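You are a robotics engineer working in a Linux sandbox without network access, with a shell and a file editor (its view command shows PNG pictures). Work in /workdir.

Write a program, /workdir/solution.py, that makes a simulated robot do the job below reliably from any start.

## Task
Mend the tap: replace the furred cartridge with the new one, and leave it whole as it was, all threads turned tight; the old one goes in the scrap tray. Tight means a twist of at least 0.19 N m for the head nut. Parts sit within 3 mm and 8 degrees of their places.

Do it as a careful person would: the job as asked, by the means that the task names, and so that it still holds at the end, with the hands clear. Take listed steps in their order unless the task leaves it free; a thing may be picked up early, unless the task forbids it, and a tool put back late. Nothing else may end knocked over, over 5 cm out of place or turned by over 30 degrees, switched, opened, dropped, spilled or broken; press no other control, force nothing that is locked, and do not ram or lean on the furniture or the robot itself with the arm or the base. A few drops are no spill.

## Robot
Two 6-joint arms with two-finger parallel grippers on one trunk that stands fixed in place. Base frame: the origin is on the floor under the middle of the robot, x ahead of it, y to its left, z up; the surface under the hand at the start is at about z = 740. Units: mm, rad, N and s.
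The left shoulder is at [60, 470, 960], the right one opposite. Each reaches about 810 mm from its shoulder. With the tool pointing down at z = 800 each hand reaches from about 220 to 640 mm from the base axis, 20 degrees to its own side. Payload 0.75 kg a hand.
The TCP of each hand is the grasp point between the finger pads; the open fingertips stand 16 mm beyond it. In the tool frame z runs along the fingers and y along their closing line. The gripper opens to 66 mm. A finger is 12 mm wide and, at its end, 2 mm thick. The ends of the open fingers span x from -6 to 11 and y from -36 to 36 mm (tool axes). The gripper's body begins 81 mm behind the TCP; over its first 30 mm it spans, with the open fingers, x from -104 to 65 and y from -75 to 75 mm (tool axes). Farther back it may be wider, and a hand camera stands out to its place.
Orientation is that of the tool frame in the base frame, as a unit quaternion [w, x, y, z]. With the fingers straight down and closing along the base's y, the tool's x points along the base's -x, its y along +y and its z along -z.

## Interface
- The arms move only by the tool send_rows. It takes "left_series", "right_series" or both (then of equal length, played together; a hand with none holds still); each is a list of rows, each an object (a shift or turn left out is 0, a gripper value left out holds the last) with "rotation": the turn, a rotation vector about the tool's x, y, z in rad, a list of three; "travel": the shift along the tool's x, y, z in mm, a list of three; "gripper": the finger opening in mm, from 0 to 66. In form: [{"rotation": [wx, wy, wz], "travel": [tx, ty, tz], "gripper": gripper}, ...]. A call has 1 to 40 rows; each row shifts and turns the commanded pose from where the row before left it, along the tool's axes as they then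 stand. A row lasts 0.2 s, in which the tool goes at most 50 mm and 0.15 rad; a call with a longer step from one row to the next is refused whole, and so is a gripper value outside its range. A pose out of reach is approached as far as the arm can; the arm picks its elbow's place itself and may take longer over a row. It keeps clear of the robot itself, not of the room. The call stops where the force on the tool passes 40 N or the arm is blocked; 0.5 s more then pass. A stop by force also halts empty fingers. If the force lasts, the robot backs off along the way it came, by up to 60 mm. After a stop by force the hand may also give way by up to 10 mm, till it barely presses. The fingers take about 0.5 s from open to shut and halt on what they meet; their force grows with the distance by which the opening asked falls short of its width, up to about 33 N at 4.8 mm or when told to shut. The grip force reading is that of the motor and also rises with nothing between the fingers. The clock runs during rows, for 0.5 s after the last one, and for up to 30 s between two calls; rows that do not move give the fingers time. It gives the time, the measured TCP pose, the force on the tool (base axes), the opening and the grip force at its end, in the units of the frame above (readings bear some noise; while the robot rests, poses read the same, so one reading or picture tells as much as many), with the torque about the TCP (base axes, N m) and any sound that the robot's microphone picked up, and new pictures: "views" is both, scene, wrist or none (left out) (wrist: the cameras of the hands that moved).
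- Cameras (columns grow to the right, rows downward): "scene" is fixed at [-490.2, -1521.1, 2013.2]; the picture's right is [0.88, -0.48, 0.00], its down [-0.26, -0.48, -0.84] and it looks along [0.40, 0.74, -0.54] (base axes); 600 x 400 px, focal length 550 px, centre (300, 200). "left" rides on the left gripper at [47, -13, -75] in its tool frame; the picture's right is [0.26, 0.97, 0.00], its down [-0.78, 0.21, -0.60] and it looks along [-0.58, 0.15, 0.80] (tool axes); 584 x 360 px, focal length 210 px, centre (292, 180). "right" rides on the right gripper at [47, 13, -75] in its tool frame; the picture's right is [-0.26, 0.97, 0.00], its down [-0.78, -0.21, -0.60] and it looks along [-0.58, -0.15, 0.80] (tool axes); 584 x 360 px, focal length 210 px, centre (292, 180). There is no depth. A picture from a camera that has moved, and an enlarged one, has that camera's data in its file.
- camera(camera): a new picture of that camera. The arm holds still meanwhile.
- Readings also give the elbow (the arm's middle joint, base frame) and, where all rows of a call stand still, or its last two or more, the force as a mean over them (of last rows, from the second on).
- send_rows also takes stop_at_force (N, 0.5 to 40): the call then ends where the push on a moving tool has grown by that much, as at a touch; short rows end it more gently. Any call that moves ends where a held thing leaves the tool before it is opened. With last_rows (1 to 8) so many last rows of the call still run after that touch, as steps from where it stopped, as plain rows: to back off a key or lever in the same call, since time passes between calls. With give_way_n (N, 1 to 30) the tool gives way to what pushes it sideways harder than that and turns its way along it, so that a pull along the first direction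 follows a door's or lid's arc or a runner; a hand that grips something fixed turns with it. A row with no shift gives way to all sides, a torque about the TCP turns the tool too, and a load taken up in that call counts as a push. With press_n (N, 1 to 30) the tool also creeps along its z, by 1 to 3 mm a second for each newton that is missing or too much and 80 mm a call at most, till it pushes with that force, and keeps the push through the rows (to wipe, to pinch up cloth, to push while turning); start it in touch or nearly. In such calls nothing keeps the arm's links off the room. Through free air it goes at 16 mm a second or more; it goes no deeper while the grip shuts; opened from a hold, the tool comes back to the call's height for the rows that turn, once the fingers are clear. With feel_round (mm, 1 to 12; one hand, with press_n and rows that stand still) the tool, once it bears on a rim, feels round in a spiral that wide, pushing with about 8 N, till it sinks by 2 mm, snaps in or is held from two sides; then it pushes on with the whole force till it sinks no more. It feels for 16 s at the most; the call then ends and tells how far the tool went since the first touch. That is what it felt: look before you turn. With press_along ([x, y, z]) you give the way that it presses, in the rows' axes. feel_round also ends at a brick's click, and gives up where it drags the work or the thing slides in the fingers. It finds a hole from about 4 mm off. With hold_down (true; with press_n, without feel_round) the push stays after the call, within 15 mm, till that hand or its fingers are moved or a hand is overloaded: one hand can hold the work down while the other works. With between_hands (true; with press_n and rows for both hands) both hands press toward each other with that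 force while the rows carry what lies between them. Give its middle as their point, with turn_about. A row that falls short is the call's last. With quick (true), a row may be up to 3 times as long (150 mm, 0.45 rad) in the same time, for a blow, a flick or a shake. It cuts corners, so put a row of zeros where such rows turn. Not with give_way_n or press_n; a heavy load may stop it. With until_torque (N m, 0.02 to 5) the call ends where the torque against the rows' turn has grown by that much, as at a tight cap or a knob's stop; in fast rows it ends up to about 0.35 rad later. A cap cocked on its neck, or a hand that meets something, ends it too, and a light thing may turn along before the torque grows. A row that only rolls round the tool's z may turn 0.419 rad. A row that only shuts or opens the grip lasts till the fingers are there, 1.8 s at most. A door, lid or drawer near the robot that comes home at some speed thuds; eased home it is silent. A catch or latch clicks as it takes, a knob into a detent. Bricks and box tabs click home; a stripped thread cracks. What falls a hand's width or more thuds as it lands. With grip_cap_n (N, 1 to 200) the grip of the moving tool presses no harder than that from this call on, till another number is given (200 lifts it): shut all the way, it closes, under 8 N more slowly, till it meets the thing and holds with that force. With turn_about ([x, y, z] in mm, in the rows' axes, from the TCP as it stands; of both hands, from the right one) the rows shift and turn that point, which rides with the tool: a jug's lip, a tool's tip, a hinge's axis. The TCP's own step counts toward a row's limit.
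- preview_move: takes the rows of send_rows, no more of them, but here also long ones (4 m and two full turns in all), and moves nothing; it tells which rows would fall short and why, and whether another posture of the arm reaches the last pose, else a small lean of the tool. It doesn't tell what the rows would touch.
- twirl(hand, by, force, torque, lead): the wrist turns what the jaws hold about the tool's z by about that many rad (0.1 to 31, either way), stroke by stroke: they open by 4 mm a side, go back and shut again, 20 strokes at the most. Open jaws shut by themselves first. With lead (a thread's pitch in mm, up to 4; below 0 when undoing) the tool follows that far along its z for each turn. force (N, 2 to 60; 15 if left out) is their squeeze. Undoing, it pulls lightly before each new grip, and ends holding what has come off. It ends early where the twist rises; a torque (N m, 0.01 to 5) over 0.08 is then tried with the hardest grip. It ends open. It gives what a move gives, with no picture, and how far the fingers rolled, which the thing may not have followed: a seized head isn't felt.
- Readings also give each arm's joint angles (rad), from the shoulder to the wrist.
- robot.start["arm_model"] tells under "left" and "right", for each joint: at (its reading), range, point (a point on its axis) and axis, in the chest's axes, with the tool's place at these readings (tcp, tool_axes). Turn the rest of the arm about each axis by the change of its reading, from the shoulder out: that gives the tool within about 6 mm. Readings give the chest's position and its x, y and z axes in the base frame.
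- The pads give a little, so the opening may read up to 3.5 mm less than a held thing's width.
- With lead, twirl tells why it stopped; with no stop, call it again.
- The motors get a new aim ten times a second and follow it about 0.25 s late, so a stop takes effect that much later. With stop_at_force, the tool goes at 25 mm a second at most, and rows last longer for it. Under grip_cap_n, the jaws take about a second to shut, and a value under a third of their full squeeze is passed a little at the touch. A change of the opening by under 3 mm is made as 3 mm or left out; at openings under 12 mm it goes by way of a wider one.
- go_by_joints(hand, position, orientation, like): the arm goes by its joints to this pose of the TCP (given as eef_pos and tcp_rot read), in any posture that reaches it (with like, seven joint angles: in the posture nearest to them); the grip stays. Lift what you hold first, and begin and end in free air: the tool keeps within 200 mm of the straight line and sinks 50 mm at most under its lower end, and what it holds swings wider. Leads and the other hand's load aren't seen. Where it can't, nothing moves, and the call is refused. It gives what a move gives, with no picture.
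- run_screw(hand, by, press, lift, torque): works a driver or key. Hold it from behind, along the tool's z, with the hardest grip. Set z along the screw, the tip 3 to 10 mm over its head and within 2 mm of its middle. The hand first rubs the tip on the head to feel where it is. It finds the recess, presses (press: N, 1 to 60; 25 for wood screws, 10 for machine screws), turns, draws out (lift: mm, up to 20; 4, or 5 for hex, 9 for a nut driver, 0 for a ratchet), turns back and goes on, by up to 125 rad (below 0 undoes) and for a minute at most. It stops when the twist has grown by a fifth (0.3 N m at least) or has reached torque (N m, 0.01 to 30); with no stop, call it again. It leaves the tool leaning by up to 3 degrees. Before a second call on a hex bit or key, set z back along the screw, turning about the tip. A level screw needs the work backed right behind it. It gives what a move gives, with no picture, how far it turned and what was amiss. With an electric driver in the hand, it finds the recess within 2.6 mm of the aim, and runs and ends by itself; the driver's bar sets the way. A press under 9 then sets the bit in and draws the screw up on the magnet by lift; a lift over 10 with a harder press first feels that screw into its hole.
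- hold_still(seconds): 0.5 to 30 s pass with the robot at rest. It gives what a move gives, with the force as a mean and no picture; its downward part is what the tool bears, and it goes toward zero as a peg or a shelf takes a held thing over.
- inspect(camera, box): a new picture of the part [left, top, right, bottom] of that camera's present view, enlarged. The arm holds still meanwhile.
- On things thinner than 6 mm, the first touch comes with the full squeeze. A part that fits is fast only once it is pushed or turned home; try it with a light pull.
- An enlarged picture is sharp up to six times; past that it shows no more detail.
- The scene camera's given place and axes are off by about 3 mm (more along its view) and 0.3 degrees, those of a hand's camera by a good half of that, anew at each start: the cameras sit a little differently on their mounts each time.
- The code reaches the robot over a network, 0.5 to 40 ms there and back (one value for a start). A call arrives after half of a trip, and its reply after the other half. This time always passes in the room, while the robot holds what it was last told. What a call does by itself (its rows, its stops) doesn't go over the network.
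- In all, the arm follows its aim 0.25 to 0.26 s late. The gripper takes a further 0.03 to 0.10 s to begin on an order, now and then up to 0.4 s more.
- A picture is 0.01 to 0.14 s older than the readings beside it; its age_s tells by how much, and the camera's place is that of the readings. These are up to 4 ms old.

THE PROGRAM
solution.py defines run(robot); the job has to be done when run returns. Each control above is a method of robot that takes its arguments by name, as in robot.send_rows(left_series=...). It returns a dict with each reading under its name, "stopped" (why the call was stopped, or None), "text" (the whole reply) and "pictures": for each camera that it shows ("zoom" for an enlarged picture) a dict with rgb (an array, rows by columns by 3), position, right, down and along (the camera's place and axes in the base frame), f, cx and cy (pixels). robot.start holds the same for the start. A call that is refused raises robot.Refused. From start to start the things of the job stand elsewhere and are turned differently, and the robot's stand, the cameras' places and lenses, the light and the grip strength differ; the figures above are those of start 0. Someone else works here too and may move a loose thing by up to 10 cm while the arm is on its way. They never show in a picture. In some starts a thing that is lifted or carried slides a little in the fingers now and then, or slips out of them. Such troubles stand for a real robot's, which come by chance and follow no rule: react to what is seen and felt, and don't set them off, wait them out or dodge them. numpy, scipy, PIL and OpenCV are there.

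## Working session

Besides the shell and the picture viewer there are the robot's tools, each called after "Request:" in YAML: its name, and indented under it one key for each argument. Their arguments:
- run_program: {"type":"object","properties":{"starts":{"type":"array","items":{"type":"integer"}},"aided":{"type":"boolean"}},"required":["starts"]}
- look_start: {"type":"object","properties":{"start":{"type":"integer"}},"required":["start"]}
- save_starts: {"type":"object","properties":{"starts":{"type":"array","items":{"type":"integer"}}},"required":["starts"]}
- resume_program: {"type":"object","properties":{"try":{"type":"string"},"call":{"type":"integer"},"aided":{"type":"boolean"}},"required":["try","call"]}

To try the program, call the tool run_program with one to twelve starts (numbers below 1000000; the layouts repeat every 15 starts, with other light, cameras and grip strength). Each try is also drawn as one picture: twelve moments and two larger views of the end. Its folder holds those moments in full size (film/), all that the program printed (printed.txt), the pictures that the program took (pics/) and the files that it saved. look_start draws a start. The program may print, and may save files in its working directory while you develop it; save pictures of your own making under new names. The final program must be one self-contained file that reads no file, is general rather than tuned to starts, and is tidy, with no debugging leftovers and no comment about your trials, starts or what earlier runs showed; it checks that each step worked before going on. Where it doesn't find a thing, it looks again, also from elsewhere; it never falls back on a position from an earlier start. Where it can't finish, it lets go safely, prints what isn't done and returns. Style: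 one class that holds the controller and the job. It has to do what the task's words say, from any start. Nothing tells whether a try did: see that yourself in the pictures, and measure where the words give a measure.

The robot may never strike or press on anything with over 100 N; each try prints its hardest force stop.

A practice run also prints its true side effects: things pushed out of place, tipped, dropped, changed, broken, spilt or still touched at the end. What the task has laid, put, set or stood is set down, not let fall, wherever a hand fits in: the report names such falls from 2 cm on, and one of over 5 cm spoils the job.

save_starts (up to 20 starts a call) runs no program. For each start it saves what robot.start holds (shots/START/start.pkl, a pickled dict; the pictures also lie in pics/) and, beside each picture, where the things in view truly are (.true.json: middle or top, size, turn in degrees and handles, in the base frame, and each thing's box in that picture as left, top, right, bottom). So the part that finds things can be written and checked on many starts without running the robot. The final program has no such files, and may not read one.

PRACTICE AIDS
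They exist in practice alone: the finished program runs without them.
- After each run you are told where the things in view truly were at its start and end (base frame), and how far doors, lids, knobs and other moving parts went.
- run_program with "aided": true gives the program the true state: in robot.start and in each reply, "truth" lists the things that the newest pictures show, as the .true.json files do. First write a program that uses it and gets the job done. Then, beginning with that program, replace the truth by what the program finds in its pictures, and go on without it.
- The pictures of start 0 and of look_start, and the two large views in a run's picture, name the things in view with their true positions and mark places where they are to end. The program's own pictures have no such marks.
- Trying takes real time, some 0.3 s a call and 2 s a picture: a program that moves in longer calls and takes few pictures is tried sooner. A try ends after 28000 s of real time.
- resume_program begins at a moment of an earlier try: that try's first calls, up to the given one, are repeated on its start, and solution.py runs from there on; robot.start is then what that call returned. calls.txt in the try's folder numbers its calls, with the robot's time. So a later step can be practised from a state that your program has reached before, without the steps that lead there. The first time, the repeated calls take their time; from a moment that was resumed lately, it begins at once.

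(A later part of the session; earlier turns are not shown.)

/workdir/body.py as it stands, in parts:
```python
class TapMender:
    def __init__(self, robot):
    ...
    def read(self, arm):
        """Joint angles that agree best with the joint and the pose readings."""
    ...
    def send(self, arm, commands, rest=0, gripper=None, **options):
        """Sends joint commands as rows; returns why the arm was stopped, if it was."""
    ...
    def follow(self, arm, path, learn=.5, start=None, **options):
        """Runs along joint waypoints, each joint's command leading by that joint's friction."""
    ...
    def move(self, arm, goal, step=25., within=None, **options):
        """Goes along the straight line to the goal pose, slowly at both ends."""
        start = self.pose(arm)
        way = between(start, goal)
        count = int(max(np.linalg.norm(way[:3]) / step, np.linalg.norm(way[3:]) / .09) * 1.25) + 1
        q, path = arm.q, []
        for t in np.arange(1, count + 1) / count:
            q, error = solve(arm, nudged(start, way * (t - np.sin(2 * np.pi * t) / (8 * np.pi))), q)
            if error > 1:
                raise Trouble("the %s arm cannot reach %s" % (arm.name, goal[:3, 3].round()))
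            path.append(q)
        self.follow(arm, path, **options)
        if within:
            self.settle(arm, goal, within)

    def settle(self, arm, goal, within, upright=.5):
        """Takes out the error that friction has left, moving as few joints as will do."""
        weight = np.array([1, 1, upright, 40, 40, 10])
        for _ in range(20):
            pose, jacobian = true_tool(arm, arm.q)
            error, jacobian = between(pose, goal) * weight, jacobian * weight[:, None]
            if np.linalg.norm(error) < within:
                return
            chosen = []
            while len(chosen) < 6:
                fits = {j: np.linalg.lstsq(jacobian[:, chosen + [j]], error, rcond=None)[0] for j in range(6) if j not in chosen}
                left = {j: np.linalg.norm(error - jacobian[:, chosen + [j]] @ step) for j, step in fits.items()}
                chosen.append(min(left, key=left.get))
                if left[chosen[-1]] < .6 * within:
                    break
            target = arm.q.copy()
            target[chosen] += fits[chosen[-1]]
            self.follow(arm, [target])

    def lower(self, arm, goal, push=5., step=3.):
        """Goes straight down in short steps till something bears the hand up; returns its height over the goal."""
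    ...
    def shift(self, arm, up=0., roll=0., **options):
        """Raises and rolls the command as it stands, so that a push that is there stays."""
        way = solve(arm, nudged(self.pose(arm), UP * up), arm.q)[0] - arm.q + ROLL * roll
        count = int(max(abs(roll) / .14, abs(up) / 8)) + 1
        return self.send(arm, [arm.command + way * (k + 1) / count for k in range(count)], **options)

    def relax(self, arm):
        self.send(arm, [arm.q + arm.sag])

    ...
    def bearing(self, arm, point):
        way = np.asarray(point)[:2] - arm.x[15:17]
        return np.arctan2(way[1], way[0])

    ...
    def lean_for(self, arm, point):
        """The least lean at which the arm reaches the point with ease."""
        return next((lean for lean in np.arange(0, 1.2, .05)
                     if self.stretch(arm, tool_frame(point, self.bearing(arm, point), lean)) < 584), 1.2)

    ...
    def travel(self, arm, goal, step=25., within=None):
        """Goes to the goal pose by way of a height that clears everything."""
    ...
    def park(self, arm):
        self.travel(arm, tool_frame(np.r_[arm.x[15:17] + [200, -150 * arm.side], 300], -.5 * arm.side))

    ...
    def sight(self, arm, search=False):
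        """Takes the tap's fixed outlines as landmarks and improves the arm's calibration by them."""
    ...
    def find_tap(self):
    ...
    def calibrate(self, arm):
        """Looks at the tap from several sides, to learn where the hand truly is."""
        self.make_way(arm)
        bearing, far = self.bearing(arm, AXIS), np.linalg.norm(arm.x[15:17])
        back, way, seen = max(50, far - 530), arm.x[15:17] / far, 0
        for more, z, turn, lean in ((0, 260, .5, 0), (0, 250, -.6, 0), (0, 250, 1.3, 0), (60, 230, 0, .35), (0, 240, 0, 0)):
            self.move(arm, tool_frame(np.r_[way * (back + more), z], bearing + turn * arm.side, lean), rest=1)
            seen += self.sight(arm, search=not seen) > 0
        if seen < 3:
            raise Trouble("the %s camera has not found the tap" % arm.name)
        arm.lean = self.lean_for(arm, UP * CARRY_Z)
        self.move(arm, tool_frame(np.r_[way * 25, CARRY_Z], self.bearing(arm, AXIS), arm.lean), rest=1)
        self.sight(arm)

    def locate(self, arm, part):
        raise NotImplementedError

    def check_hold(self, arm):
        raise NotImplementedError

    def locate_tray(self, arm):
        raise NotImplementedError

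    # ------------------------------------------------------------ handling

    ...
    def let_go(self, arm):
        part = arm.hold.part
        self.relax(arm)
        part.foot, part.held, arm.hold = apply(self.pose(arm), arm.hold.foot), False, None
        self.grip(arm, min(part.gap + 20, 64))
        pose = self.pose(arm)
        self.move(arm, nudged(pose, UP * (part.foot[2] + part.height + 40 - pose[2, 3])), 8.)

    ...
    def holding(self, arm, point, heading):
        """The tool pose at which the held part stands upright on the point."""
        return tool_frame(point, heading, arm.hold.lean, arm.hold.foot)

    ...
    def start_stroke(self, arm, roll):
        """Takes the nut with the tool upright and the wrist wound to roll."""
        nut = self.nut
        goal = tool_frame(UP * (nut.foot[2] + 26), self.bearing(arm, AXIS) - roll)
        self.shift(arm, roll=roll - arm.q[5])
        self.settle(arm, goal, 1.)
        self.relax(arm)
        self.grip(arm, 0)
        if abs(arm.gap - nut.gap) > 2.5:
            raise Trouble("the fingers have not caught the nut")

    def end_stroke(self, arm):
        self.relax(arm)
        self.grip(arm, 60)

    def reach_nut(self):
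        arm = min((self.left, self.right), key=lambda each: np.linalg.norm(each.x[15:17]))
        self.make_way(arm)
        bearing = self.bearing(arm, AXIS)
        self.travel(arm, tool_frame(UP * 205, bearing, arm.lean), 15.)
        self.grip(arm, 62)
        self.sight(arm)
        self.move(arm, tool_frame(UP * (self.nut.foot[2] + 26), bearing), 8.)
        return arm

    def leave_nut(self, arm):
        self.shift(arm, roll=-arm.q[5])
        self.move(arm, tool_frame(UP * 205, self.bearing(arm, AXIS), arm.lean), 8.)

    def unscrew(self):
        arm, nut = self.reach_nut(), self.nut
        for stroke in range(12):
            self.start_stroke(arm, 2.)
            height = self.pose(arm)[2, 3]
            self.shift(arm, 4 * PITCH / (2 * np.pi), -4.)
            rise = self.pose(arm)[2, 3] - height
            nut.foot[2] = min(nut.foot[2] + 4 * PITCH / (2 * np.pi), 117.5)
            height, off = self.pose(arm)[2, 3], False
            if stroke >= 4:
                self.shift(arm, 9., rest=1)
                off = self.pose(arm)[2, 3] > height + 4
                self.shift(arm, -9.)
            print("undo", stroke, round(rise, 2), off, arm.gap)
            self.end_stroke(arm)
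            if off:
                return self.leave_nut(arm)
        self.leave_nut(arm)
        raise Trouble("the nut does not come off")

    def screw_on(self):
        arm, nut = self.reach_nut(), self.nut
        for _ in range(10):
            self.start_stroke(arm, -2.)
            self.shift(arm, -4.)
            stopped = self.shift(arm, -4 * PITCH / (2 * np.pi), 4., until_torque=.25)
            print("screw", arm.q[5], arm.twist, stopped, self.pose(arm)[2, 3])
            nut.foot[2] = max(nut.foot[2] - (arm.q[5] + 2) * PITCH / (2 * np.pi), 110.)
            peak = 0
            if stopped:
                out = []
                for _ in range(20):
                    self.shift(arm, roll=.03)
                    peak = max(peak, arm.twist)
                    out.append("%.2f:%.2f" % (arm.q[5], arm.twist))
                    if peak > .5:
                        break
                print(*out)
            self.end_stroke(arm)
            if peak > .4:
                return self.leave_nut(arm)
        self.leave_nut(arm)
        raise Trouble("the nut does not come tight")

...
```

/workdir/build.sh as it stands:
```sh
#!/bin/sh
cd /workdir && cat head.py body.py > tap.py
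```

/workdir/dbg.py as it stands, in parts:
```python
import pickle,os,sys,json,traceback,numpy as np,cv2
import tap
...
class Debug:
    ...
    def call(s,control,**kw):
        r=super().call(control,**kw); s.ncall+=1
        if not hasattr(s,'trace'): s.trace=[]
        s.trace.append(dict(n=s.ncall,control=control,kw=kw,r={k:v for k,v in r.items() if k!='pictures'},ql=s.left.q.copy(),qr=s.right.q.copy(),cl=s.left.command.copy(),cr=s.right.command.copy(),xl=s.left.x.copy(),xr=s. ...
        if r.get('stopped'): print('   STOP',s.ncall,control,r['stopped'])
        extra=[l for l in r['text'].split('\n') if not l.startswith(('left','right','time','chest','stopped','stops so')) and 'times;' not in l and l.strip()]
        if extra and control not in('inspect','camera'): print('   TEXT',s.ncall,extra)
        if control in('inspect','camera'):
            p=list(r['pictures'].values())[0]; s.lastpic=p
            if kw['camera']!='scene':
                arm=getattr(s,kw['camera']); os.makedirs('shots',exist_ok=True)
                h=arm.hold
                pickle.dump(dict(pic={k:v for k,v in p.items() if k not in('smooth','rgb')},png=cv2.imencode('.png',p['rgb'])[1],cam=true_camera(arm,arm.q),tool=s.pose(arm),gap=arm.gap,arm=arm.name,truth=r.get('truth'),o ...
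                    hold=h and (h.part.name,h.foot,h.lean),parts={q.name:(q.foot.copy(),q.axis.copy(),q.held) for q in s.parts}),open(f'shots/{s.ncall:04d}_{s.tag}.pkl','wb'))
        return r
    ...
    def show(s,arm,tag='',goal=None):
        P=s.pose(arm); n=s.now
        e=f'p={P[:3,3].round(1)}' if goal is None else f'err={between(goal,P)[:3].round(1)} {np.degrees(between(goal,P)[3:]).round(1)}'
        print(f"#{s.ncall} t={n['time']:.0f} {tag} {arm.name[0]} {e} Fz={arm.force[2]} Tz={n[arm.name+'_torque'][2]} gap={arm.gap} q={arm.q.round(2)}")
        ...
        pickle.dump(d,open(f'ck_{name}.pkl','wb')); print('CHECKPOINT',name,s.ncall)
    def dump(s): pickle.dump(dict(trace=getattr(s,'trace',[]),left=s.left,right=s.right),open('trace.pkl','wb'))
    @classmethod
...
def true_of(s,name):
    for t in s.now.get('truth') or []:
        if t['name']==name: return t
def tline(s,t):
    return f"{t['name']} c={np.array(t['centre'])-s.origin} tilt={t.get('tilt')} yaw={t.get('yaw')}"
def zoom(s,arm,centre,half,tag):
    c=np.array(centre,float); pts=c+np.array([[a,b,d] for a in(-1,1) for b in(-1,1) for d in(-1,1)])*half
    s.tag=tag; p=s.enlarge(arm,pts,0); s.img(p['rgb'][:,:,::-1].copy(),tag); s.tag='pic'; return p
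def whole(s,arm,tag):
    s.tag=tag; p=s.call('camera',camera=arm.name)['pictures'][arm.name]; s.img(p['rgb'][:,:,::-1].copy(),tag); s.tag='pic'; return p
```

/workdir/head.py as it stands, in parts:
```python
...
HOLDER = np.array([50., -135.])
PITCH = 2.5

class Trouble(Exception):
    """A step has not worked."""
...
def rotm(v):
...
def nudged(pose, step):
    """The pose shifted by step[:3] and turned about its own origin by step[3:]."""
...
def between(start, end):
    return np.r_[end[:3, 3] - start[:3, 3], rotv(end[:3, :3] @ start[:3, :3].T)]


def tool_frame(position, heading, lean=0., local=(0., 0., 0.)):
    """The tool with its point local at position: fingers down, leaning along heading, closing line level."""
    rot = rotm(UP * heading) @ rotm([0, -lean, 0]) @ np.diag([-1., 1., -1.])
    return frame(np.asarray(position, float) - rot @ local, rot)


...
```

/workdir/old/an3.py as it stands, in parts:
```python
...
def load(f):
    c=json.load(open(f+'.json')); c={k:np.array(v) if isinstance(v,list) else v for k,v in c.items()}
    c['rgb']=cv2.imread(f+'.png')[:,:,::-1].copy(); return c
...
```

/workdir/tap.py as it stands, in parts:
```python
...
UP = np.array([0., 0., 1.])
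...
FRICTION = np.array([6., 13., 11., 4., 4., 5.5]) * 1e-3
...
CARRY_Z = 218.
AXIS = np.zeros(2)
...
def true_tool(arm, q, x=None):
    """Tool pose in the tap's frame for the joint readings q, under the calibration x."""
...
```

```bash
cd /workdir && cat > ser.py <<'E'
import pickle,numpy as np,sys
sys.path.insert(0,'/workdir')
from tap import *
np.set_printoptions(precision=1,suppress=True,linewidth=220,floatmode='fixed',formatter={'float':lambda v:'%6.1f'%v})
d=pickle.load(open(sys.argv[1]+'/trace.pkl','rb')); T=d['trace']; name=sys.argv[2]; k=name[0]; A=d[name]
for a,b in list(zip(T,T[1:]))[int(sys.argv[3])-2:int(sys.argv[4])]:
    if name+'_series' not in b['kw']: continue
    q=b['q'+k]; P=true_tool(A,q,b['x'+k])[0]
    print(b['n'],'%2d'%len(b['kw'][name+'_series']),'dc',(b['c'+k]-a['c'+k])*1e3,'dq',(q-a['q'+k])*1e3,'lag',(b['c'+k]-q)*1e3,P[:3,3],'%.0f'%b['r'][name+'_finger_gap'])
E
python3 ser.py runs/019_start1 right 14 70
```

```text
16 15 dc [ 195.5  955.3 -1085.6   -2.0  146.4  365.6] dq [ 186.8  956.1 -1085.6   -4.0  146.8  354.9] lag [   8.7    2.5   -5.0   -1.4    2.3    6.5] [ -32.2  -36.2  254.7] 66
18 16 dc [   1.3   77.0 -110.9    3.5   57.4 -1025.0] dq [   7.0   76.7 -113.1    0.1   61.0 -1013.3] lag [   3.0    2.8   -2.9    2.0   -1.3   -5.2] [ -33.9  -36.4  248.0] 66
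20 28 dc [  -4.5   -7.5   -2.6    1.9   -0.1 1910.3] dq [  -0.3    2.1   -8.3    4.1   -1.7 1899.2] lag [  -1.3   -6.8    2.9   -0.2    0.3    5.9] [ -34.9  -35.5  249.2] 66
22 20 dc [  -2.7 -486.9  874.5    0.9 -742.0 -1308.6] dq [   1.0 -482.9  874.9   -1.0 -739.2 -1296.3] lag [  -5.0  -10.7    2.5    1.7   -2.5   -6.4] [ -77.0  -82.6  229.6] 66
24  6 dc [   2.9  504.5 -858.8   -2.2  716.2   -1.1] dq [   1.6  500.7 -868.8   -1.2  723.5   -5.2] lag [  -3.7   -7.0   12.4    0.7   -9.8   -2.3] [ -33.6  -34.0  238.0] 66
26  4 dc [  -5.1 -105.2  239.7    0.1 -353.0    6.0] dq [  -4.6  -80.1  228.4    1.5 -345.9    1.4] lag [  -4.2  -32.0   23.7   -0.6  -16.9    2.3] [ -16.7  -18.2  215.0] 66
28  3 dc [   5.1  152.6 -245.5   -1.2  100.7   -7.3] dq [   0.8  123.2 -230.3   -1.6   98.3   -1.7] lag [   0.1   -2.7    8.6   -0.2  -14.5   -3.2] [   1.1    1.7  219.3] 66
29  1 dc [   0.0    0.0    0.0    0.0    0.0    0.0] dq [  -0.3    3.3   -5.2    2.1    2.7   -0.1] lag [   0.5   -6.0   13.7   -2.3  -17.2   -3.1] [   1.2    2.1  219.0] 58
33  8 dc [   0.8   10.5  164.5    1.1 -160.8    4.3] dq [   1.0    1.7  167.0   -3.7 -172.2   -1.0] lag [   0.2    2.8   11.2    2.5   -5.9    2.2] [   0.6    0.9  168.0] 58
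34  1 dc [   0.8   -8.9  -18.1   -1.8   -1.1   -1.3] dq [   0.1    0.8  -13.4    1.3    7.2   -0.0] lag [   0.9   -6.9    6.5   -0.6  -14.2    1.0] [   1.5    2.3  171.8] 58
35  1 dc [  -0.4   -2.9   22.2   -0.3    4.1   -0.7] dq [  -0.1    0.2    8.8    0.2    0.2   -0.1] lag [   0.7  -10.0   19.9   -1.1  -10.3    0.4] [   0.1    0.8  168.7] 58
36  1 dc [  -0.2   -1.3   -4.6   -0.0   -7.3   -0.4] dq [   0.1   -0.8    8.6   -2.8  -13.0    0.3] lag [   0.3  -10.5    6.7    1.7   -4.6   -0.2] [   0.9    0.9  166.8] 58
37  1 dc [   0.7  -18.9   -8.3   -1.4    0.1   -0.1] dq [  -0.1    0.2   -4.9   -0.6    6.7   -0.0] lag [   1.2  -29.6    3.3    0.9  -11.1   -0.3] [   0.9    0.6  168.0] 58
38  1 dc [   0.3    8.5   -5.1   -1.0    4.8   -0.0] dq [   0.0   -0.3   -6.4   -0.3   -3.4    0.0] lag [   1.4  -20.8    4.5    0.1   -2.9   -0.3] [   2.4    2.2  170.5] 58
39  1 dc [   0.2   20.5    4.7   -0.6   10.0   -0.0] dq [  -0.1    0.1    0.6    0.5   10.8   -0.0] lag [   1.7   -0.5    8.7   -1.0   -3.8   -0.3] [   0.8    0.6  169.8] 58
40  1 dc [   0.0   -7.1    2.7   -0.1  -10.0   -0.0] dq [   0.4    0.2   -0.0   -0.2    2.0    0.1] lag [   1.3   -7.8   11.4   -0.9  -15.7   -0.5] [   0.4    0.4  169.6] 58
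41  1 dc [   0.2   -3.1    1.3   -0.1   -2.9    0.1] dq [  -0.0   -0.0   -0.1   -1.8   -5.3   -0.5] lag [   1.5  -10.9   12.8    0.8  -13.3    0.1] [   1.4    0.9  169.8] 58
42  1 dc [   0.2   -3.2    1.2   -1.9    4.2   -0.5] dq [   0.1   -0.1    0.1   -0.6    0.1    0.1] lag [   1.7  -14.0   13.9   -0.5   -9.2   -0.4] [   1.4    0.9  169.8] 58
43  1 dc [   0.0    0.0    0.0    0.0    0.0    0.0] dq [   1.5   -0.5    1.3    0.7   -0.5    0.5] lag [   0.1  -13.5   12.6   -1.2   -8.7   -0.9] [   0.6    1.4  169.7] 37
44  1 dc [  -0.0   -2.3   -9.3    0.0   11.6   -0.1] dq [  -0.4    0.6   -1.6    1.4    7.1   -0.3] lag [   0.6  -16.4    4.9   -2.6   -4.2   -0.7] [  -0.2    0.6  169.6] 37
45  1 dc [  -0.0   -2.3   -9.3    0.0   11.6   -0.1] dq [   0.3   -0.9   -5.4   -2.1    9.3    0.2] lag [   0.3  -17.7    1.0   -0.5   -1.9   -1.0] [  -0.3    0.1  171.6] 36
46  1 dc [  -0.0   -2.1   -9.5    0.0   11.7   -0.1] dq [   0.1    0.7  -11.5    0.2   12.3    0.7] lag [   0.2  -20.5    3.0   -0.6   -2.5   -1.8] [  -0.2    0.3  174.6] 36
47  1 dc [  -0.0   -2.0   -9.8    0.0   11.8   -0.1] dq [  -0.0   -0.5   -7.0   -0.4   14.9    0.0] lag [   0.2  -22.0    0.2   -0.2   -5.6   -1.9] [  -1.1   -0.7  176.7] 36
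48  9 dc [   1.6   -7.6 -110.6    0.2  108.2   -0.2] dq [  -0.3  -13.6 -101.2   -0.7  101.8   -0.2] lag [   2.1  -15.9   -9.2    0.7    0.8   -1.9] [   0.2    0.2  214.9] 36
49 10 dc [-101.0 -550.9  890.9   11.0 -338.1   -1.9] dq [ -93.0 -549.8  874.0   11.8 -330.5   -5.1] lag [  -5.9  -17.0    7.8   -0.2   -6.7    1.3] [ -71.6 -134.8  218.9] 36
50 15 dc [   5.3  338.4  197.7   -5.3 -509.0   11.6] dq [   2.5  316.5  192.6    5.6 -505.1    2.6] lag [  -3.0    4.9   12.8  -11.0  -10.6   10.3] [ -71.1 -132.4   42.9] 36
53  2 dc [  -6.0   15.0   -7.5   -3.9  -16.7    2.7] dq [  -0.0   15.9    1.5   -8.9  -16.6    7.0] lag [  -9.0    3.9    3.7   -6.0  -10.7    6.0] [ -70.6 -133.3   36.2] 36
54  1 dc [   2.0    8.3   -0.9    2.3   -9.6   -4.1] dq [   0.2    9.9   -0.8    0.0   -3.8    0.0] lag [  -7.2    2.4    3.6   -3.8  -16.5    1.9] [ -71.2 -133.8   32.2] 36
55  1 dc [   1.0    6.9   -0.4    1.0   -9.6   -1.4] dq [  -0.6    3.4    0.1   -1.8  -24.2    2.0] lag [  -5.6    5.9    3.0   -1.0   -1.9   -1.5] [ -68.0 -131.4   31.7] 36
56  1 dc [   0.5    8.1   -0.2    0.5   -4.6   -0.7] dq [  -0.4    5.8    0.5    4.1    0.6   -3.7] lag [  -4.6    8.2    2.3   -4.5   -7.1    1.5] [ -69.2 -132.2   29.0] 36
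57  1 dc [   0.3    8.7   -0.1    0.3   -7.0   -0.4] dq [  -0.0   10.5   -0.2    0.2   -7.5   -0.0] lag [  -4.4    6.4    2.4   -4.4   -6.5    1.2] [ -69.5 -132.5   24.7] 36
58  1 dc [   0.1    7.8   -0.1    0.1   -7.0   -0.2] dq [   0.2   -0.1    0.1   -0.1   -5.5   -0.5] lag [  -4.5   14.4    2.2   -4.1   -8.0    1.5] [ -68.8 -131.7   25.0] 36
59  1 dc [   3.4  -21.9   -0.1    1.8    3.6    0.4] dq [  -1.0    0.1    0.1    6.6    1.0   -6.8] lag [   0.0   -7.6    2.0   -8.9   -5.3    8.7] [ -69.1 -131.8   24.9] 36
60  1 dc [   0.0    0.0    0.0    0.0    0.0    0.0] dq [  -0.1    0.2   -0.9   -4.0    1.6   -0.4] lag [   0.1   -7.8    2.9   -4.9   -6.9    9.1] [ -68.8 -132.1   25.0] 56
61  9 dc [  -1.2 -136.6  -27.3    1.5  146.0   -6.1] dq [  -1.0 -127.3  -17.3    0.4  138.8    2.5] lag [  -0.1  -17.0   -7.2   -3.7    0.3    0.5] [ -67.6 -131.4   79.6] 56
63  9 dc [   0.2 -224.9 -188.4   -4.6  410.4    7.4] dq [  -2.1 -227.2 -184.5   -3.1  412.1    2.2] lag [   2.2  -14.7  -11.0   -5.2   -1.5    5.7] [ -67.7 -132.9  218.8] 56
64 10 dc [  95.2  563.8 -869.8    0.9  347.2   -6.8] dq [  95.2  552.9 -887.9   -5.4  354.5    4.8] lag [   2.3   -3.9    7.2    1.1   -8.9   -6.0] [   0.4    1.7  215.7] 56
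65  1 dc [ -13.3  -32.6   73.4    4.0  -55.4   -1.2] dq [  -4.8   -4.0   60.8    3.2  -53.7   -2.2] lag [  -6.3  -32.5   19.8    2.0  -10.5   -4.9] [   1.0   -0.8  199.5] 56
66  1 dc [   0.0    0.0    0.0    0.0    0.0    0.0] dq [  -1.6   -2.6    2.5    4.7   -1.4   -1.4] lag [  -4.7  -29.9   17.3   -2.7   -9.2   -3.5] [   0.9   -0.9  200.2] 62
68 11 dc [   8.8  278.5 -287.8   -5.0  218.5    5.2] dq [   1.9  255.6 -283.8   -7.6  217.6    0.9] lag [   2.2   -7.0   13.3   -0.2   -8.3    0.8] [   2.5    0.0  137.6] 62
69 14 dc [   0.0    0.0    0.0    0.0    0.0 1918.4] dq [   0.3   12.3  -25.4   -0.2   19.8 1911.5] lag [   1.9  -19.3   38.7    0.0  -28.1    7.7] [   2.5    0.1  138.0] 62
70  1 dc [  -1.6    0.9   -3.0   10.6   16.1   86.2] dq [  -0.2   -1.3   12.4   10.1   -2.0   86.0] lag [   0.5  -17.1   23.3    0.6  -10.0    8.0] [  -0.2   -0.1  135.1] 62
71  1 dc [  -1.9   -0.4   -8.8   -3.4    0.0   -6.4] dq [   0.4    1.7  -16.7   -1.7   10.0    0.8] lag [  -1.7  -19.2   31.2   -1.1  -20.0    0.8] [   0.7    0.7  139.1] 62
```

```bash
cd /workdir && cp solution.py sol_v1.py && cat > solution.py <<'E'
import sys,os; sys.path.insert(0,'/workdir')
from dbg import *
class J(Debug,TapMender):
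    rows=1; learn=.5; rest=0
    def settle(self, arm, goal, within, upright=.5):
        weight = np.array([1, 1, upright, 40, 40, 10]); errs=[]
        for _ in range(12):
            pose, jacobian = true_tool(arm, arm.q)
            error, jacobian = between(pose, goal) * weight, jacobian * weight[:, None]
            errs.append(np.linalg.norm(error))
            if np.linalg.norm(error) < within: break
            chosen = []
            while len(chosen) < 6:
                fits = {j: np.linalg.lstsq(jacobian[:, chosen + [j]], error, rcond=None)[0] for j in range(6) if j not in chosen}
                left = {j: np.linalg.norm(error - jacobian[:, chosen + [j]] @ step) for j, step in fits.items()}
                chosen.append(min(left, key=left.get))
                if left[chosen[-1]] < .6 * within: break
            target = arm.q.copy()
            target[chosen] += fits[chosen[-1]]
            start=arm.q.copy(); step=target-start
            lead=np.clip((arm.command-start-arm.sag)/FRICTION,-1,1); lead=np.where(np.abs(step)>8e-4,np.sign(step),lead*.5)
            c=target+arm.sag+FRICTION*lead; c0=arm.command.copy()
            self.send(arm,[c0+(c-c0)*(k+1)/self.rows for k in range(self.rows)],rest=self.rest)
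            arm.sag+=np.clip((target-arm.q)*(np.abs(step)>8e-4)*self.learn,-.008,.008)
        return errs
def run(robot):
    s=J(robot); s.find_tap(); s.park(s.left); R=s.right
    R.lean=s.lean_for(R,UP*CARRY_Z); b=s.bearing(R,AXIS)
    rng=np.random.default_rng(0); res={}
    for rep in range(5):
      for v in ((1,.5,0),(4,.5,0),(4,.25,0),(1,.5,3),(4,.8,1)):
        s.rows,s.learn,s.rest=v
        for P in (np.array([-5,-5,230.]),np.array([-60,-150,70.])):
            P=P+rng.uniform(-5,5,3)
            bb=s.bearing(R,P)
            s.travel(R,tool_frame(P+UP*25*(P[2]<100),bb,R.lean)); 
            g=tool_frame(P-UP*20*(P[2]>100),bb,R.lean); s.move(R,g,8.); e=s.settle(R,g,.7)
            print(v,P[2]>100,np.round(e,1),'sag',(R.sag*1e3).round()); res.setdefault(v,[]).append(len(e)-1)
    for v in res: print(v,res[v],np.mean(res[v]))
    s.dump()
E
```

```text
(no output)
```

Request:
run_program:
  starts: [1,4]
  aided: true

```text
start 1: the program ran to its end; ended at 601 s after 405 calls; force stops 0; side effects: none; picture: runs/020_start1/film.png
truly, at the start (base frame, mm): new cartridge middle [496.0, -175.0, 789.0], turned -90.0 degrees; head nut middle [446.0, -40.0, 871.0], turned -90.0 degrees; push cap middle [446.0, -40.0, 904.0], turned -90.0 degrees; scrap top [401.0, 134.0, 744.0], turned -57.0 degrees; scrap tray middle [401.0, 134.0, 755.0], turned -57.0 degrees; leaflet middle [690.0, -10.0, 873.0], turned -84.0 degrees; blue connector middle [448.0, -424.0, 748.0], turned -90.0 degrees; blue tube middle [320.0, -460.0, 743.0]
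truly, at the end (base frame, mm): new cartridge middle [496.0, -175.0, 789.0], turned -90.0 degrees; head nut middle [446.0, -40.0, 871.0], turned -90.0 degrees; scrap top [401.0, 134.0, 744.0], turned -57.0 degrees; scrap tray middle [401.0, 134.0, 755.0], turned -57.0 degrees; leaflet middle [690.0, -10.0, 873.0], turned -84.0 degrees
5.]
(1, 0.5, 0) True [2.1 2.2 0.9 1.2 0.9 1.3 1.  0.9 0.9 1.5 0.6] sag [  5.   5. -16.  -5.   6.   5.]
(1, 0.5, 0) False [0.5] sag [  6.   0. -13.  -4.  10.  11.]
(4, 0.5, 0) True [2.  2.4 1.5 0.6] sag [  5.  -2. -16.  -3.   4.   8.]
(4, 0.5, 0) False [1.  1.4 1.6 1.5 2.2 3.2 2.4 0.5] sag [ 8.  3. -8. -2.  3. 15.]
(4, 0.25, 0) True [3.  4.6 1.4 2.1 2.  2.5 0.8 0.7 0.5] sag [  6.  -1. -14.   1.  10.   9.]
(4, 0.25, 0) False [0.8 1.  4.8 0.8 2.  0.8 1.2 1.5 1.1 0.7 0.5] sag [  7.   2. -11.  -5.   6.  13.]
(1, 0.5, 3) True [1.4 1.7 1.9 2.2 2.2 2.2 3.4 1.3 3.  0.4] sag [ 5. -2. -8. -4.  5.  7.]
(1, 0.5, 3) False [1.1 1.3 1.3 2.8 4.5 1.5 2.8 0.4] sag [ 6.  0. -6. -3. -1.  9.]
(4, 0.8, 1) True [2.2 0.7 0.6] sag [  4.  -4. -14.  -4.   5.   9.]
(4, 0.8, 1) False [1.4 0.8 0.4] sag [ 5. -2. -6. -8.  4. 10.]
(1, 0.5, 0) True [2.4 1.  1.6 1.1 1.  0.7 2.  0.2] sag [  4.   1. -11.  -5.  -0.   7.]
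(1, 0.5, 0) False [0.5] sag [ 5. -0. -5. -4. -1.  7.]
(4, 0.5, 0) True [2.1 1.3 3.6 1.5 1.3 2.  0.6] sag [ 3. -1. -8. -4.  6.  6.]
(4, 0.5, 0) False [0.7] sag [  4.  -0. -10.  -6.   6.   7.]
(4, 0.25, 0) True [2.3 1.8 1.6 0.4] sag [  3.  -1. -12.  -4.   5.   3.]
(4, 0.25, 0) False [1.2 0.6] sag [ 4. -1. -8. -2.  3.  3.]
(1, 0.5, 3) True [1.4 1.5 0.5] sag [  2.   4. -15.  -2.   9.   1.]
(1, 0.5, 3) False [1.1 2.5 4.5 0.7] sag [  3.   0. -10.  -4.  13.   5.]
(4, 0.8, 1) True [2.5 1.4 0.5] sag [ 2.  3. -9. -3.  3.  4.]
(4, 0.8, 1) False [0.5] sag [ 4. -3. -5. -3.  1.  5.]
(1, 0.5, 0) True [1.7 1.7 0.9 1.1 1.  0.6] sag [  4.  -1. -16.  -2.  10.   2.]
(1, 0.5, 0) False [0.9 0.8 1.5 2.3 1.5 0.6] sag [ 4. -4. -6. -5.  2.  5.]
(4, 0.5, 0) True [3.3 1.9 2.7 1.4 1.4 1.1 1.2 0.5] sag [  4.  -3. -10.  -4.  10.   4.]
(4, 0.5, 0) False [0.9 1.4 3.7 0.9 1.5 0.5] sag [ 5. -4. -6. -6. 12.  4.]
(4, 0.25, 0) True [1.4 1.3 3.  1.1 2.2 2.3 2.4 0.9 0.6] sag [ 4. -5. -8. -4.  8.  3.]
(4, 0.25, 0) False [1.4 2.3 0.5] sag [ 7. -7. -8. -4.  7.  3.]
(1, 0.5, 3) True [2.  2.9 1.2 1.1 2.6 0.7] sag [ 5. -4. -9. -4. 10.  4.]
(1, 0.5, 3) False [1.4 1.2 1.8 0.9 4.4 2.3 2.7 1.5 2.7 1.2 3.3 2.2] sag [ 6. -8.  4. -3.  7.  4.]
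(4, 0.8, 1) True [0.3] sag [ 4. -5. -4. -2.  4.  4.]
(4, 0.8, 1) False [0.9 1.1 5.  2.8 3.  1.8 3.7 2.9 3.2 3.  3.2 2.2] sag [ 4. -7.  0. -6.  3.  6.]
(1, 0.5, 0) [6, 5, 4, 3, 10, 0, 7, 0, 5, 5] 4.5
(4, 0.5, 0) [11, 1, 4, 1, 3, 7, 6, 0, 7, 5] 4.5
(4, 0.25, 0) [9, 6, 9, 1, 8, 10, 3, 1, 8, 2] 5.7
(1, 0.5, 3) [4, 10, 2, 2, 9, 7, 2, 3, 5, 11] 5.5
(4, 0.8, 1) [6, 1, 11, 2, 2, 2, 2, 0, 0, 11] 3.7

start 4: the program ran to its end; ended at 715 s after 479 calls; force stops 0; side effects: none; picture: runs/020_start4/film.png
truly, at the start (base frame, mm): new cartridge middle [446.0, -175.0, 789.0], turned -90.0 degrees; head nut middle [396.0, -40.0, 871.0], turned -90.0 degrees; push cap middle [396.0, -40.0, 904.0], turned -90.0 degrees; scrap top [414.0, 162.0, 744.0], turned -109.0 degrees; leaflet middle [619.0, -127.0, 873.0], turned -88.0 degrees; blue connector middle [398.0, -424.0, 748.0], turned -90.0 degrees; scrap tray middle [414.0, 162.0, 755.0], turned -109.0 degrees; blue tube middle [270.0, -460.0, 743.0]; blue connector middle [398.0, -496.0, 748.0], turned -90.0 degrees
truly, at the end (base frame, mm): new cartridge middle [446.0, -175.0, 789.0], turned -90.0 degrees; head nut middle [396.0, -40.0, 871.0], turned -90.0 degrees; push cap middle [396.0, -40.0, 904.0], turned -90.0 degrees; scrap top [414.0, 162.0, 744.0], turned -109.0 degrees; blue connector middle [398.0, -424.0, 748.0], turned -90.0 degrees; blue tube middle [270.0, -460.0, 743.0]; leaflet middle [619.0, -127.0, 873.0], turned -88.0 degrees; blue connector middle [398.0, -496.0, 748.0], turned -90.0 degrees; scrap tray middle [414.0, 162.0, 755.0], turned -109.0 degrees; pink connector middle [398.0, -554.0, 748.0], turned -90.0 degrees
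 1.9 0.6] sag [-1. -7.  3.  3. -3. -2.]
(4, 0.5, 0) False [1.3 1.6 1.4 1.  0.6] sag [-1. -1. -6.  1.  1. -3.]
(4, 0.25, 0) True [2.8 1.7 1.2 1.2 0.6] sag [-1. -9. -1.  1. -3. -2.]
(4, 0.25, 0) False [0.5] sag [ 0. -2. -6.  1.  2. -3.]
(1, 0.5, 3) True [1.9 1.3 1.7 2.4 1.7 0.9 0.7 0.8 0.6] sag [-1. -8. -9.  4.  1. -2.]
(1, 0.5, 3) False [0.3] sag [-0. -3. -6.  4.  2. -1.]
(4, 0.8, 1) True [1.  2.8 1.7 0.8 0.9 1.2 1.4 2.8 2.4 1.9 1.8 2.3] sag [ -0.  -7. -12.   4.  -6.   1.]
(4, 0.8, 1) False [3.2 1.3 2.4 1.1 1.9 3.3 3.  2.1 2.1 2.2 3.8 2.4] sag [-0. -4. -6. -0.  6.  4.]
(1, 0.5, 0) True [3.7 3.6 3.4 1.7 0.8 1.1 1.  0.5] sag [ 2. -7. -7.  1.  0.  4.]
(1, 0.5, 0) False [0.5] sag [-0. -5. -2.  2. -3. -0.]
(4, 0.5, 0) True [1.3 2.  1.9 0.7] sag [-2. -4. -2.  1.  0.  1.]
(4, 0.5, 0) False [1.2 1.6 1.  1.  4.2 1.7 1.2 1.7 0.8 0.7 1.6 1. ] sag [-0. -3. -4.  4. -0.  3.]
(4, 0.25, 0) True [3.3 0.8 1.  1.3 1.2 1.2 1.6 0.9 2.  1.3 1.8 3.1] sag [ 1. -5. -5.  4.  1.  2.]
(4, 0.25, 0) False [0.9 1.2 1.6 1.2 1.2 1.  0.7] sag [ 3. -1. -8.  4.  2.  5.]
(1, 0.5, 3) True [1.2 1.7 1.1 2.1 3.3 2.9 2.2 3.4 1.2 2.9 2.7 2. ] sag [-4. -3. -8.  6.  5.  2.]
(1, 0.5, 3) False [0.8 2.2 1.6 1.5 1.9 2.  2.2 0.5] sag [-2.  1. -8.  4.  8.  1.]
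(4, 0.8, 1) True [1.  1.8 1.9 1.4 1.9 3.1 1.4 2.  2.2 0.9 0.9 0.7] sag [ -1.   1. -14.   2.   1.   2.]
(4, 0.8, 1) False [0.8 1.6 2.3 1.  1.5 1.4 0.8 1.2 1.9 2.9 2.2 1.1] sag [-1.  0. -8.  2.  3.  5.]
(1, 0.5, 0) True [2.6 0.8 0.8 1.1 0.6] sag [ -1.   2. -21.   2.   7.   5.]
(1, 0.5, 0) False [0.7 0.8 0.7] sag [ -0.  -0. -17.   2.   8.   6.]
(4, 0.5, 0) True [1.8 1.2 0.4] sag [ -1.   0. -24.   2.   8.   5.]
(4, 0.5, 0) False [1.5 1.2 1.  1.4 1.2 0.9 0.7 1.5 1.  1.7 1.6 1.8] sag [  0.  -2. -14.   3.   8.   2.]
(4, 0.25, 0) True [2.6 1.6 1.7 1.  0.9 1.9 2.1 0.6] sag [ -1.   3. -22.   3.  15.   0.]
(4, 0.25, 0) False [1.5 1.8 0.8 0.7 1.1 0.8 0.8 1.4 0.9 1.4 0.2] sag [  1.  -3. -16.   2.  11.   4.]
(1, 0.5, 3) True [2.6 0.7 2.  2.9 2.9 2.8 3.1 3.2 1.1 0.7] sag [ -3.   2. -26.   2.  17.   0.]
(1, 0.5, 3) False [1.3 1.1 0.8 0.7 2.4 0.6] sag [ -2.  -3. -11.   0.  12.   3.]
(4, 0.8, 1) True [3.  1.1 0.7] sag [ -1.   1. -22.   0.  13.   3.]
(4, 0.8, 1) False [2.4 1.3 1.2 0.7] sag [  1.  -3. -14.  -0.  13.   6.]
(1, 0.5, 0) [11, 0, 5, 11, 7, 0, 7, 0, 4, 2] 4.7
(4, 0.5, 0) [10, 6, 3, 6, 6, 4, 3, 11, 2, 11] 6.2
(4, 0.25, 0) [2, 6, 11, 0, 4, 0, 11, 6, 7, 10] 5.7
(1, 0.5, 3) [11, 5, 0, 0, 8, 0, 11, 7, 9, 5] 5.6
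(4, 0.8, 1) [11, 11, 11, 0, 11, 11, 11, 11, 2, 3] 8.2
```

```bash
cd /workdir && python3 - <<'E'
s=open('dbg.py').read()
s=s.replace("sl=s.left.sag.copy(),sr=s.right.sag.copy()))","sl=s.left.sag.copy(),sr=s.right.sag.copy()))\n        s.snap()")
s=s.replace("    def dump(s): pickle.dump(dict(trace=getattr(s,'trace',[]),left=s.left,right=s.right),open('trace.pkl','wb'))",
"""    def snap(s):
        s.trace[-1]['state']=zlib.compress(pickle.dumps({k:v for k,v in s.__dict__.items() if k not in('robot','trace','lastpic','now','ticks')}),1)
    def dump(s): pickle.dump(dict(trace=getattr(s,'trace',[]),left=s.left,right=s.right,start=s.robot.start),open('trace.pkl','wb'))
    @classmethod
    def resume(c,robot,run,n):
        d=pickle.load(open(f'/workdir/runs/{run}/trace.pkl','rb')); s=c.__new__(c); t=[t for t in d['trace'] if t['n']==n][0]
        s.now=dict(robot.start); s.robot=robot
        if 'state' in t: s.__dict__.update(pickle.loads(zlib.decompress(t['state']))); robot.start=d['start']
        else:
            robot.start=pickle.load(open('/workdir/shots/%s/start.pkl'%run.split('start')[1],'rb')); now=s.now; s.__init__(robot); s.now=now; s.left,s.right=d['left'],d['right']; s.ncall=n
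            for a in(s.left,s.right): k=a.name[0]; a.x,a.command,a.sag=t['x'+k],t['c'+k],t['s'+k]; s.read(a)
        return s""")
s=s.replace("import pickle,os,","import zlib,pickle,os,")
open('dbg.py','w').write(s)
E
cat > solution.py <<'E'
import sys,os; sys.path.insert(0,'/workdir')
from dbg import *
class J(Debug,TapMender): pass
def run(robot):
    s=J.resume(robot,'019_start4',116); L,R=s.left,s.right; s.origin=np.array([396,-40,740.])
    try:
        bl=s.bearing(L,AXIS); u=np.array([np.cos(bl),np.sin(bl),0])
        s.move(L,tool_frame(-u*190+UP*120,bl,.6),rest=1)
        for k in range(14):
            zoom(s,L,[0,0,140],[30,30,45],'obs'); whole(s,L,'w'); print(tline(s,true_of(s,'head nut')),true_of(s,'head nut')['foot_top_z'])
            s.shift(R,.11,-.28); s.show(R,'roll'); print('      F',R.force,s.now['right_torque'])
            if R.gap<30 or abs(R.twist)>.5: break
        zoom(s,L,[0,0,140],[30,30,45],'obs')
    finally: s.dump()
E
```

```text
(no output)
```

Request:
resume_program:
  try: "019_start4"
  call: 116
  aided: true

```text
start 4: the program ran to its end; ended at 203 s after 8 calls; force stops 0; side effects: tp nut is still touched; picture: runs/021_start4/film.png
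truly, at the start (base frame, mm): new cartridge middle [446.0, -175.0, 789.0], turned -90.0 degrees; head nut middle [396.0, -40.0, 871.0], turned -90.0 degrees; push cap middle [396.0, -40.0, 904.0], turned -90.0 degrees; scrap top [414.0, 162.0, 744.0], turned -109.0 degrees; leaflet middle [619.0, -127.0, 873.0], turned -88.0 degrees; blue connector middle [398.0, -424.0, 748.0], turned -90.0 degrees; scrap tray middle [414.0, 162.0, 755.0], turned -109.0 degrees; blue tube middle [270.0, -460.0, 743.0]; blue connector middle [398.0, -496.0, 748.0], turned -90.0 degrees
truly, at the end (base frame, mm): new cartridge middle [446.0, -175.0, 789.0], turned -90.0 degrees; return spring middle [396.0, -40.0, 904.0], turned -36.0 degrees; head nut middle [396.0, -40.0, 879.0], turned -36.0 degrees; push cap middle [327.0, -174.0, 758.0], turned -138.0 degrees; furred cartridge middle [396.0, -40.0, 871.0], turned -90.0 degrees; scrap top [414.0, 162.0, 744.0], turned -109.0 degrees; scrap tray middle [414.0, 162.0, 755.0], turned -109.0 degrees; leaflet middle [619.0, -127.0, 873.0], turned -88.0 degrees; blue connector middle [398.0, -424.0, 748.0], turned -90.0 degrees
head nut c=[  0.   0. 139.] tilt=0 yaw=-39.0 [857.0, 901.0]
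#120 t=202 roll r p=[  1.2  -0.9 146.7] Fz=-0.5 Tz=-0.43 gap=43.3 q=[0.89 0.78 0.93 0.   1.47 1.76]
      F [-0.2  0.4 -0.5] [0.18, -0.06, -0.43]
head nut c=[  0.   0. 139.] tilt=0 yaw=-36.0 [858.0, 901.0]
#123 t=203 roll r p=[  4.   -2.7 146.9] Fz=0.7 Tz=-0.86 gap=41.6 q=[0.89 0.78 0.93 0.   1.47 1.49]
      F [5.4 8.8 0.7] [-0.19, 0.03, -0.86]
```

```bash
cd /workdir && python3 - <<'E'
s=open('body.py').read()
def rep(a,b,n=1):
    global s
    assert s.count(a)>=1,a
    s=s.replace(a,b)
rep('''        for _ in range(20):
            pose, jacobian = true_tool(arm, arm.q)
            error, jacobian = between(pose, goal) * weight, jacobian * weight[:, None]
            if np.linalg.norm(error) < within:
                return
''','''        for tries in range(30):
            pose, jacobian = true_tool(arm, arm.q)
            error, jacobian = between(pose, goal) * weight, jacobian * weight[:, None]
            if np.linalg.norm(error) < within * max(1, tries / 10):
                return
''')
rep('''            target[chosen] += fits[chosen[-1]]
            self.follow(arm, [target])
''','''            target[chosen] += fits[chosen[-1]] / max(1, np.abs(fits[chosen[-1]]).max() / .06)
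            self.follow(arm, [target])
''')
rep('''        start = self.pose(arm)
        for _ in range(5):
            self.shift(arm, 4.)
            if self.pose(arm)[2, 3] > start[2, 3] + 5:
                self.move(arm, nudged(start, UP * min(CARRY_Z - start[2, 3], 80)), 6.)
                return True
        self.let_go(arm)
        return False
''','''        start = self.pose(arm)
        if not self.comes_free(arm):
            self.let_go(arm)
            return False
        self.move(arm, nudged(start, UP * min(CARRY_Z - start[2, 3], 80)), 6.)
        return True

    def comes_free(self, arm):
        """Tries with a growing pull whether the gripped part can be lifted."""
        height = self.pose(arm)[2, 3]
        for _ in range(5):
            self.shift(arm, 4.)
            if self.pose(arm)[2, 3] > height + 5:
                return True
        self.relax(arm)
        return False
''')
rep('''        self.sight(arm)
        self.move(arm, self.holding(arm, point + UP * hover, heading), 8., .7)
        return self.lower(arm, self.holding(arm, point, heading), step=3.5)
''','''        self.sight(arm)
        for ahead, aside in ((0, 0), (2.5, 0), (-2.5, 0), (0, 2), (0, -2), (5, 0), (-5, 0)):
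            aim = point + rotm(UP * heading) @ [ahead, aside, 0]
            self.move(arm, self.holding(arm, aim + UP * hover, heading), 8., .7)
            short = self.lower(arm, self.holding(arm, aim, heading), step=3.5)
            if short < 3:
                return short
            self.relax(arm)
            self.move(arm, nudged(self.pose(arm), UP * (hover - short)), 6.)
            self.check_hold(arm)
        raise Trouble("the %s does not go into its place" % arm.hold.part.name)
''')
a=s.index('    def unscrew(self):'); b=s.index('    def screw_on(self):')
s=s[:a]+'''    def unscrew(self):
        arm, nut = self.reach_nut(), self.nut
        for stroke in range(9):
            self.start_stroke(arm, 2.)
            grip = self.pose(arm)
            if stroke == 0:
                self.shift(arm, roll=-.7)
            left = arm.q[5] + 2
            stopped = self.shift(arm, left * LEAD, -left, until_torque=.25)
            nut.foot[2] = min(nut.foot[2] + (2 - arm.q[5]) * LEAD, 117.5)
            self.relax(arm)
            seat = self.pose(arm)
            off = (stopped or stroke >= 4) and self.comes_free(arm)
            print("undo", stroke, (seat - grip)[:3, 3], arm.q[5], off, arm.gap)
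            if off:
                nut.foot[2] = 117.5
                self.lower(arm, seat, step=2.)
            self.end_stroke(arm)
            if off:
                return self.leave_nut(arm)
        self.leave_nut(arm)
        raise Trouble("the nut does not come off")

'''+s[b:]
rep('-4 * PITCH / (2 * np.pi)','-4 * LEAD')
rep('(arm.q[5] + 2) * PITCH / (2 * np.pi)','(arm.q[5] + 2) * LEAD')
rep('''        self.move(arm, tool_frame(UP * (self.nut.foot[2] + 26), bearing), 8.)
''','''        self.move(arm, tool_frame(UP * (self.nut.foot[2] + 24), bearing), 8.)
''')
rep("UP * (nut.foot[2] + 26)","UP * (nut.foot[2] + 24)")
open('body.py','w').write(s)
h=open('head.py').read().replace("PITCH = 2.5","LEAD = 2.5 / (2 * np.pi)"); open('head.py','w').write(h)
E
./build.sh; cp sol_v1.py solution.py
```

```text
(no output)
```

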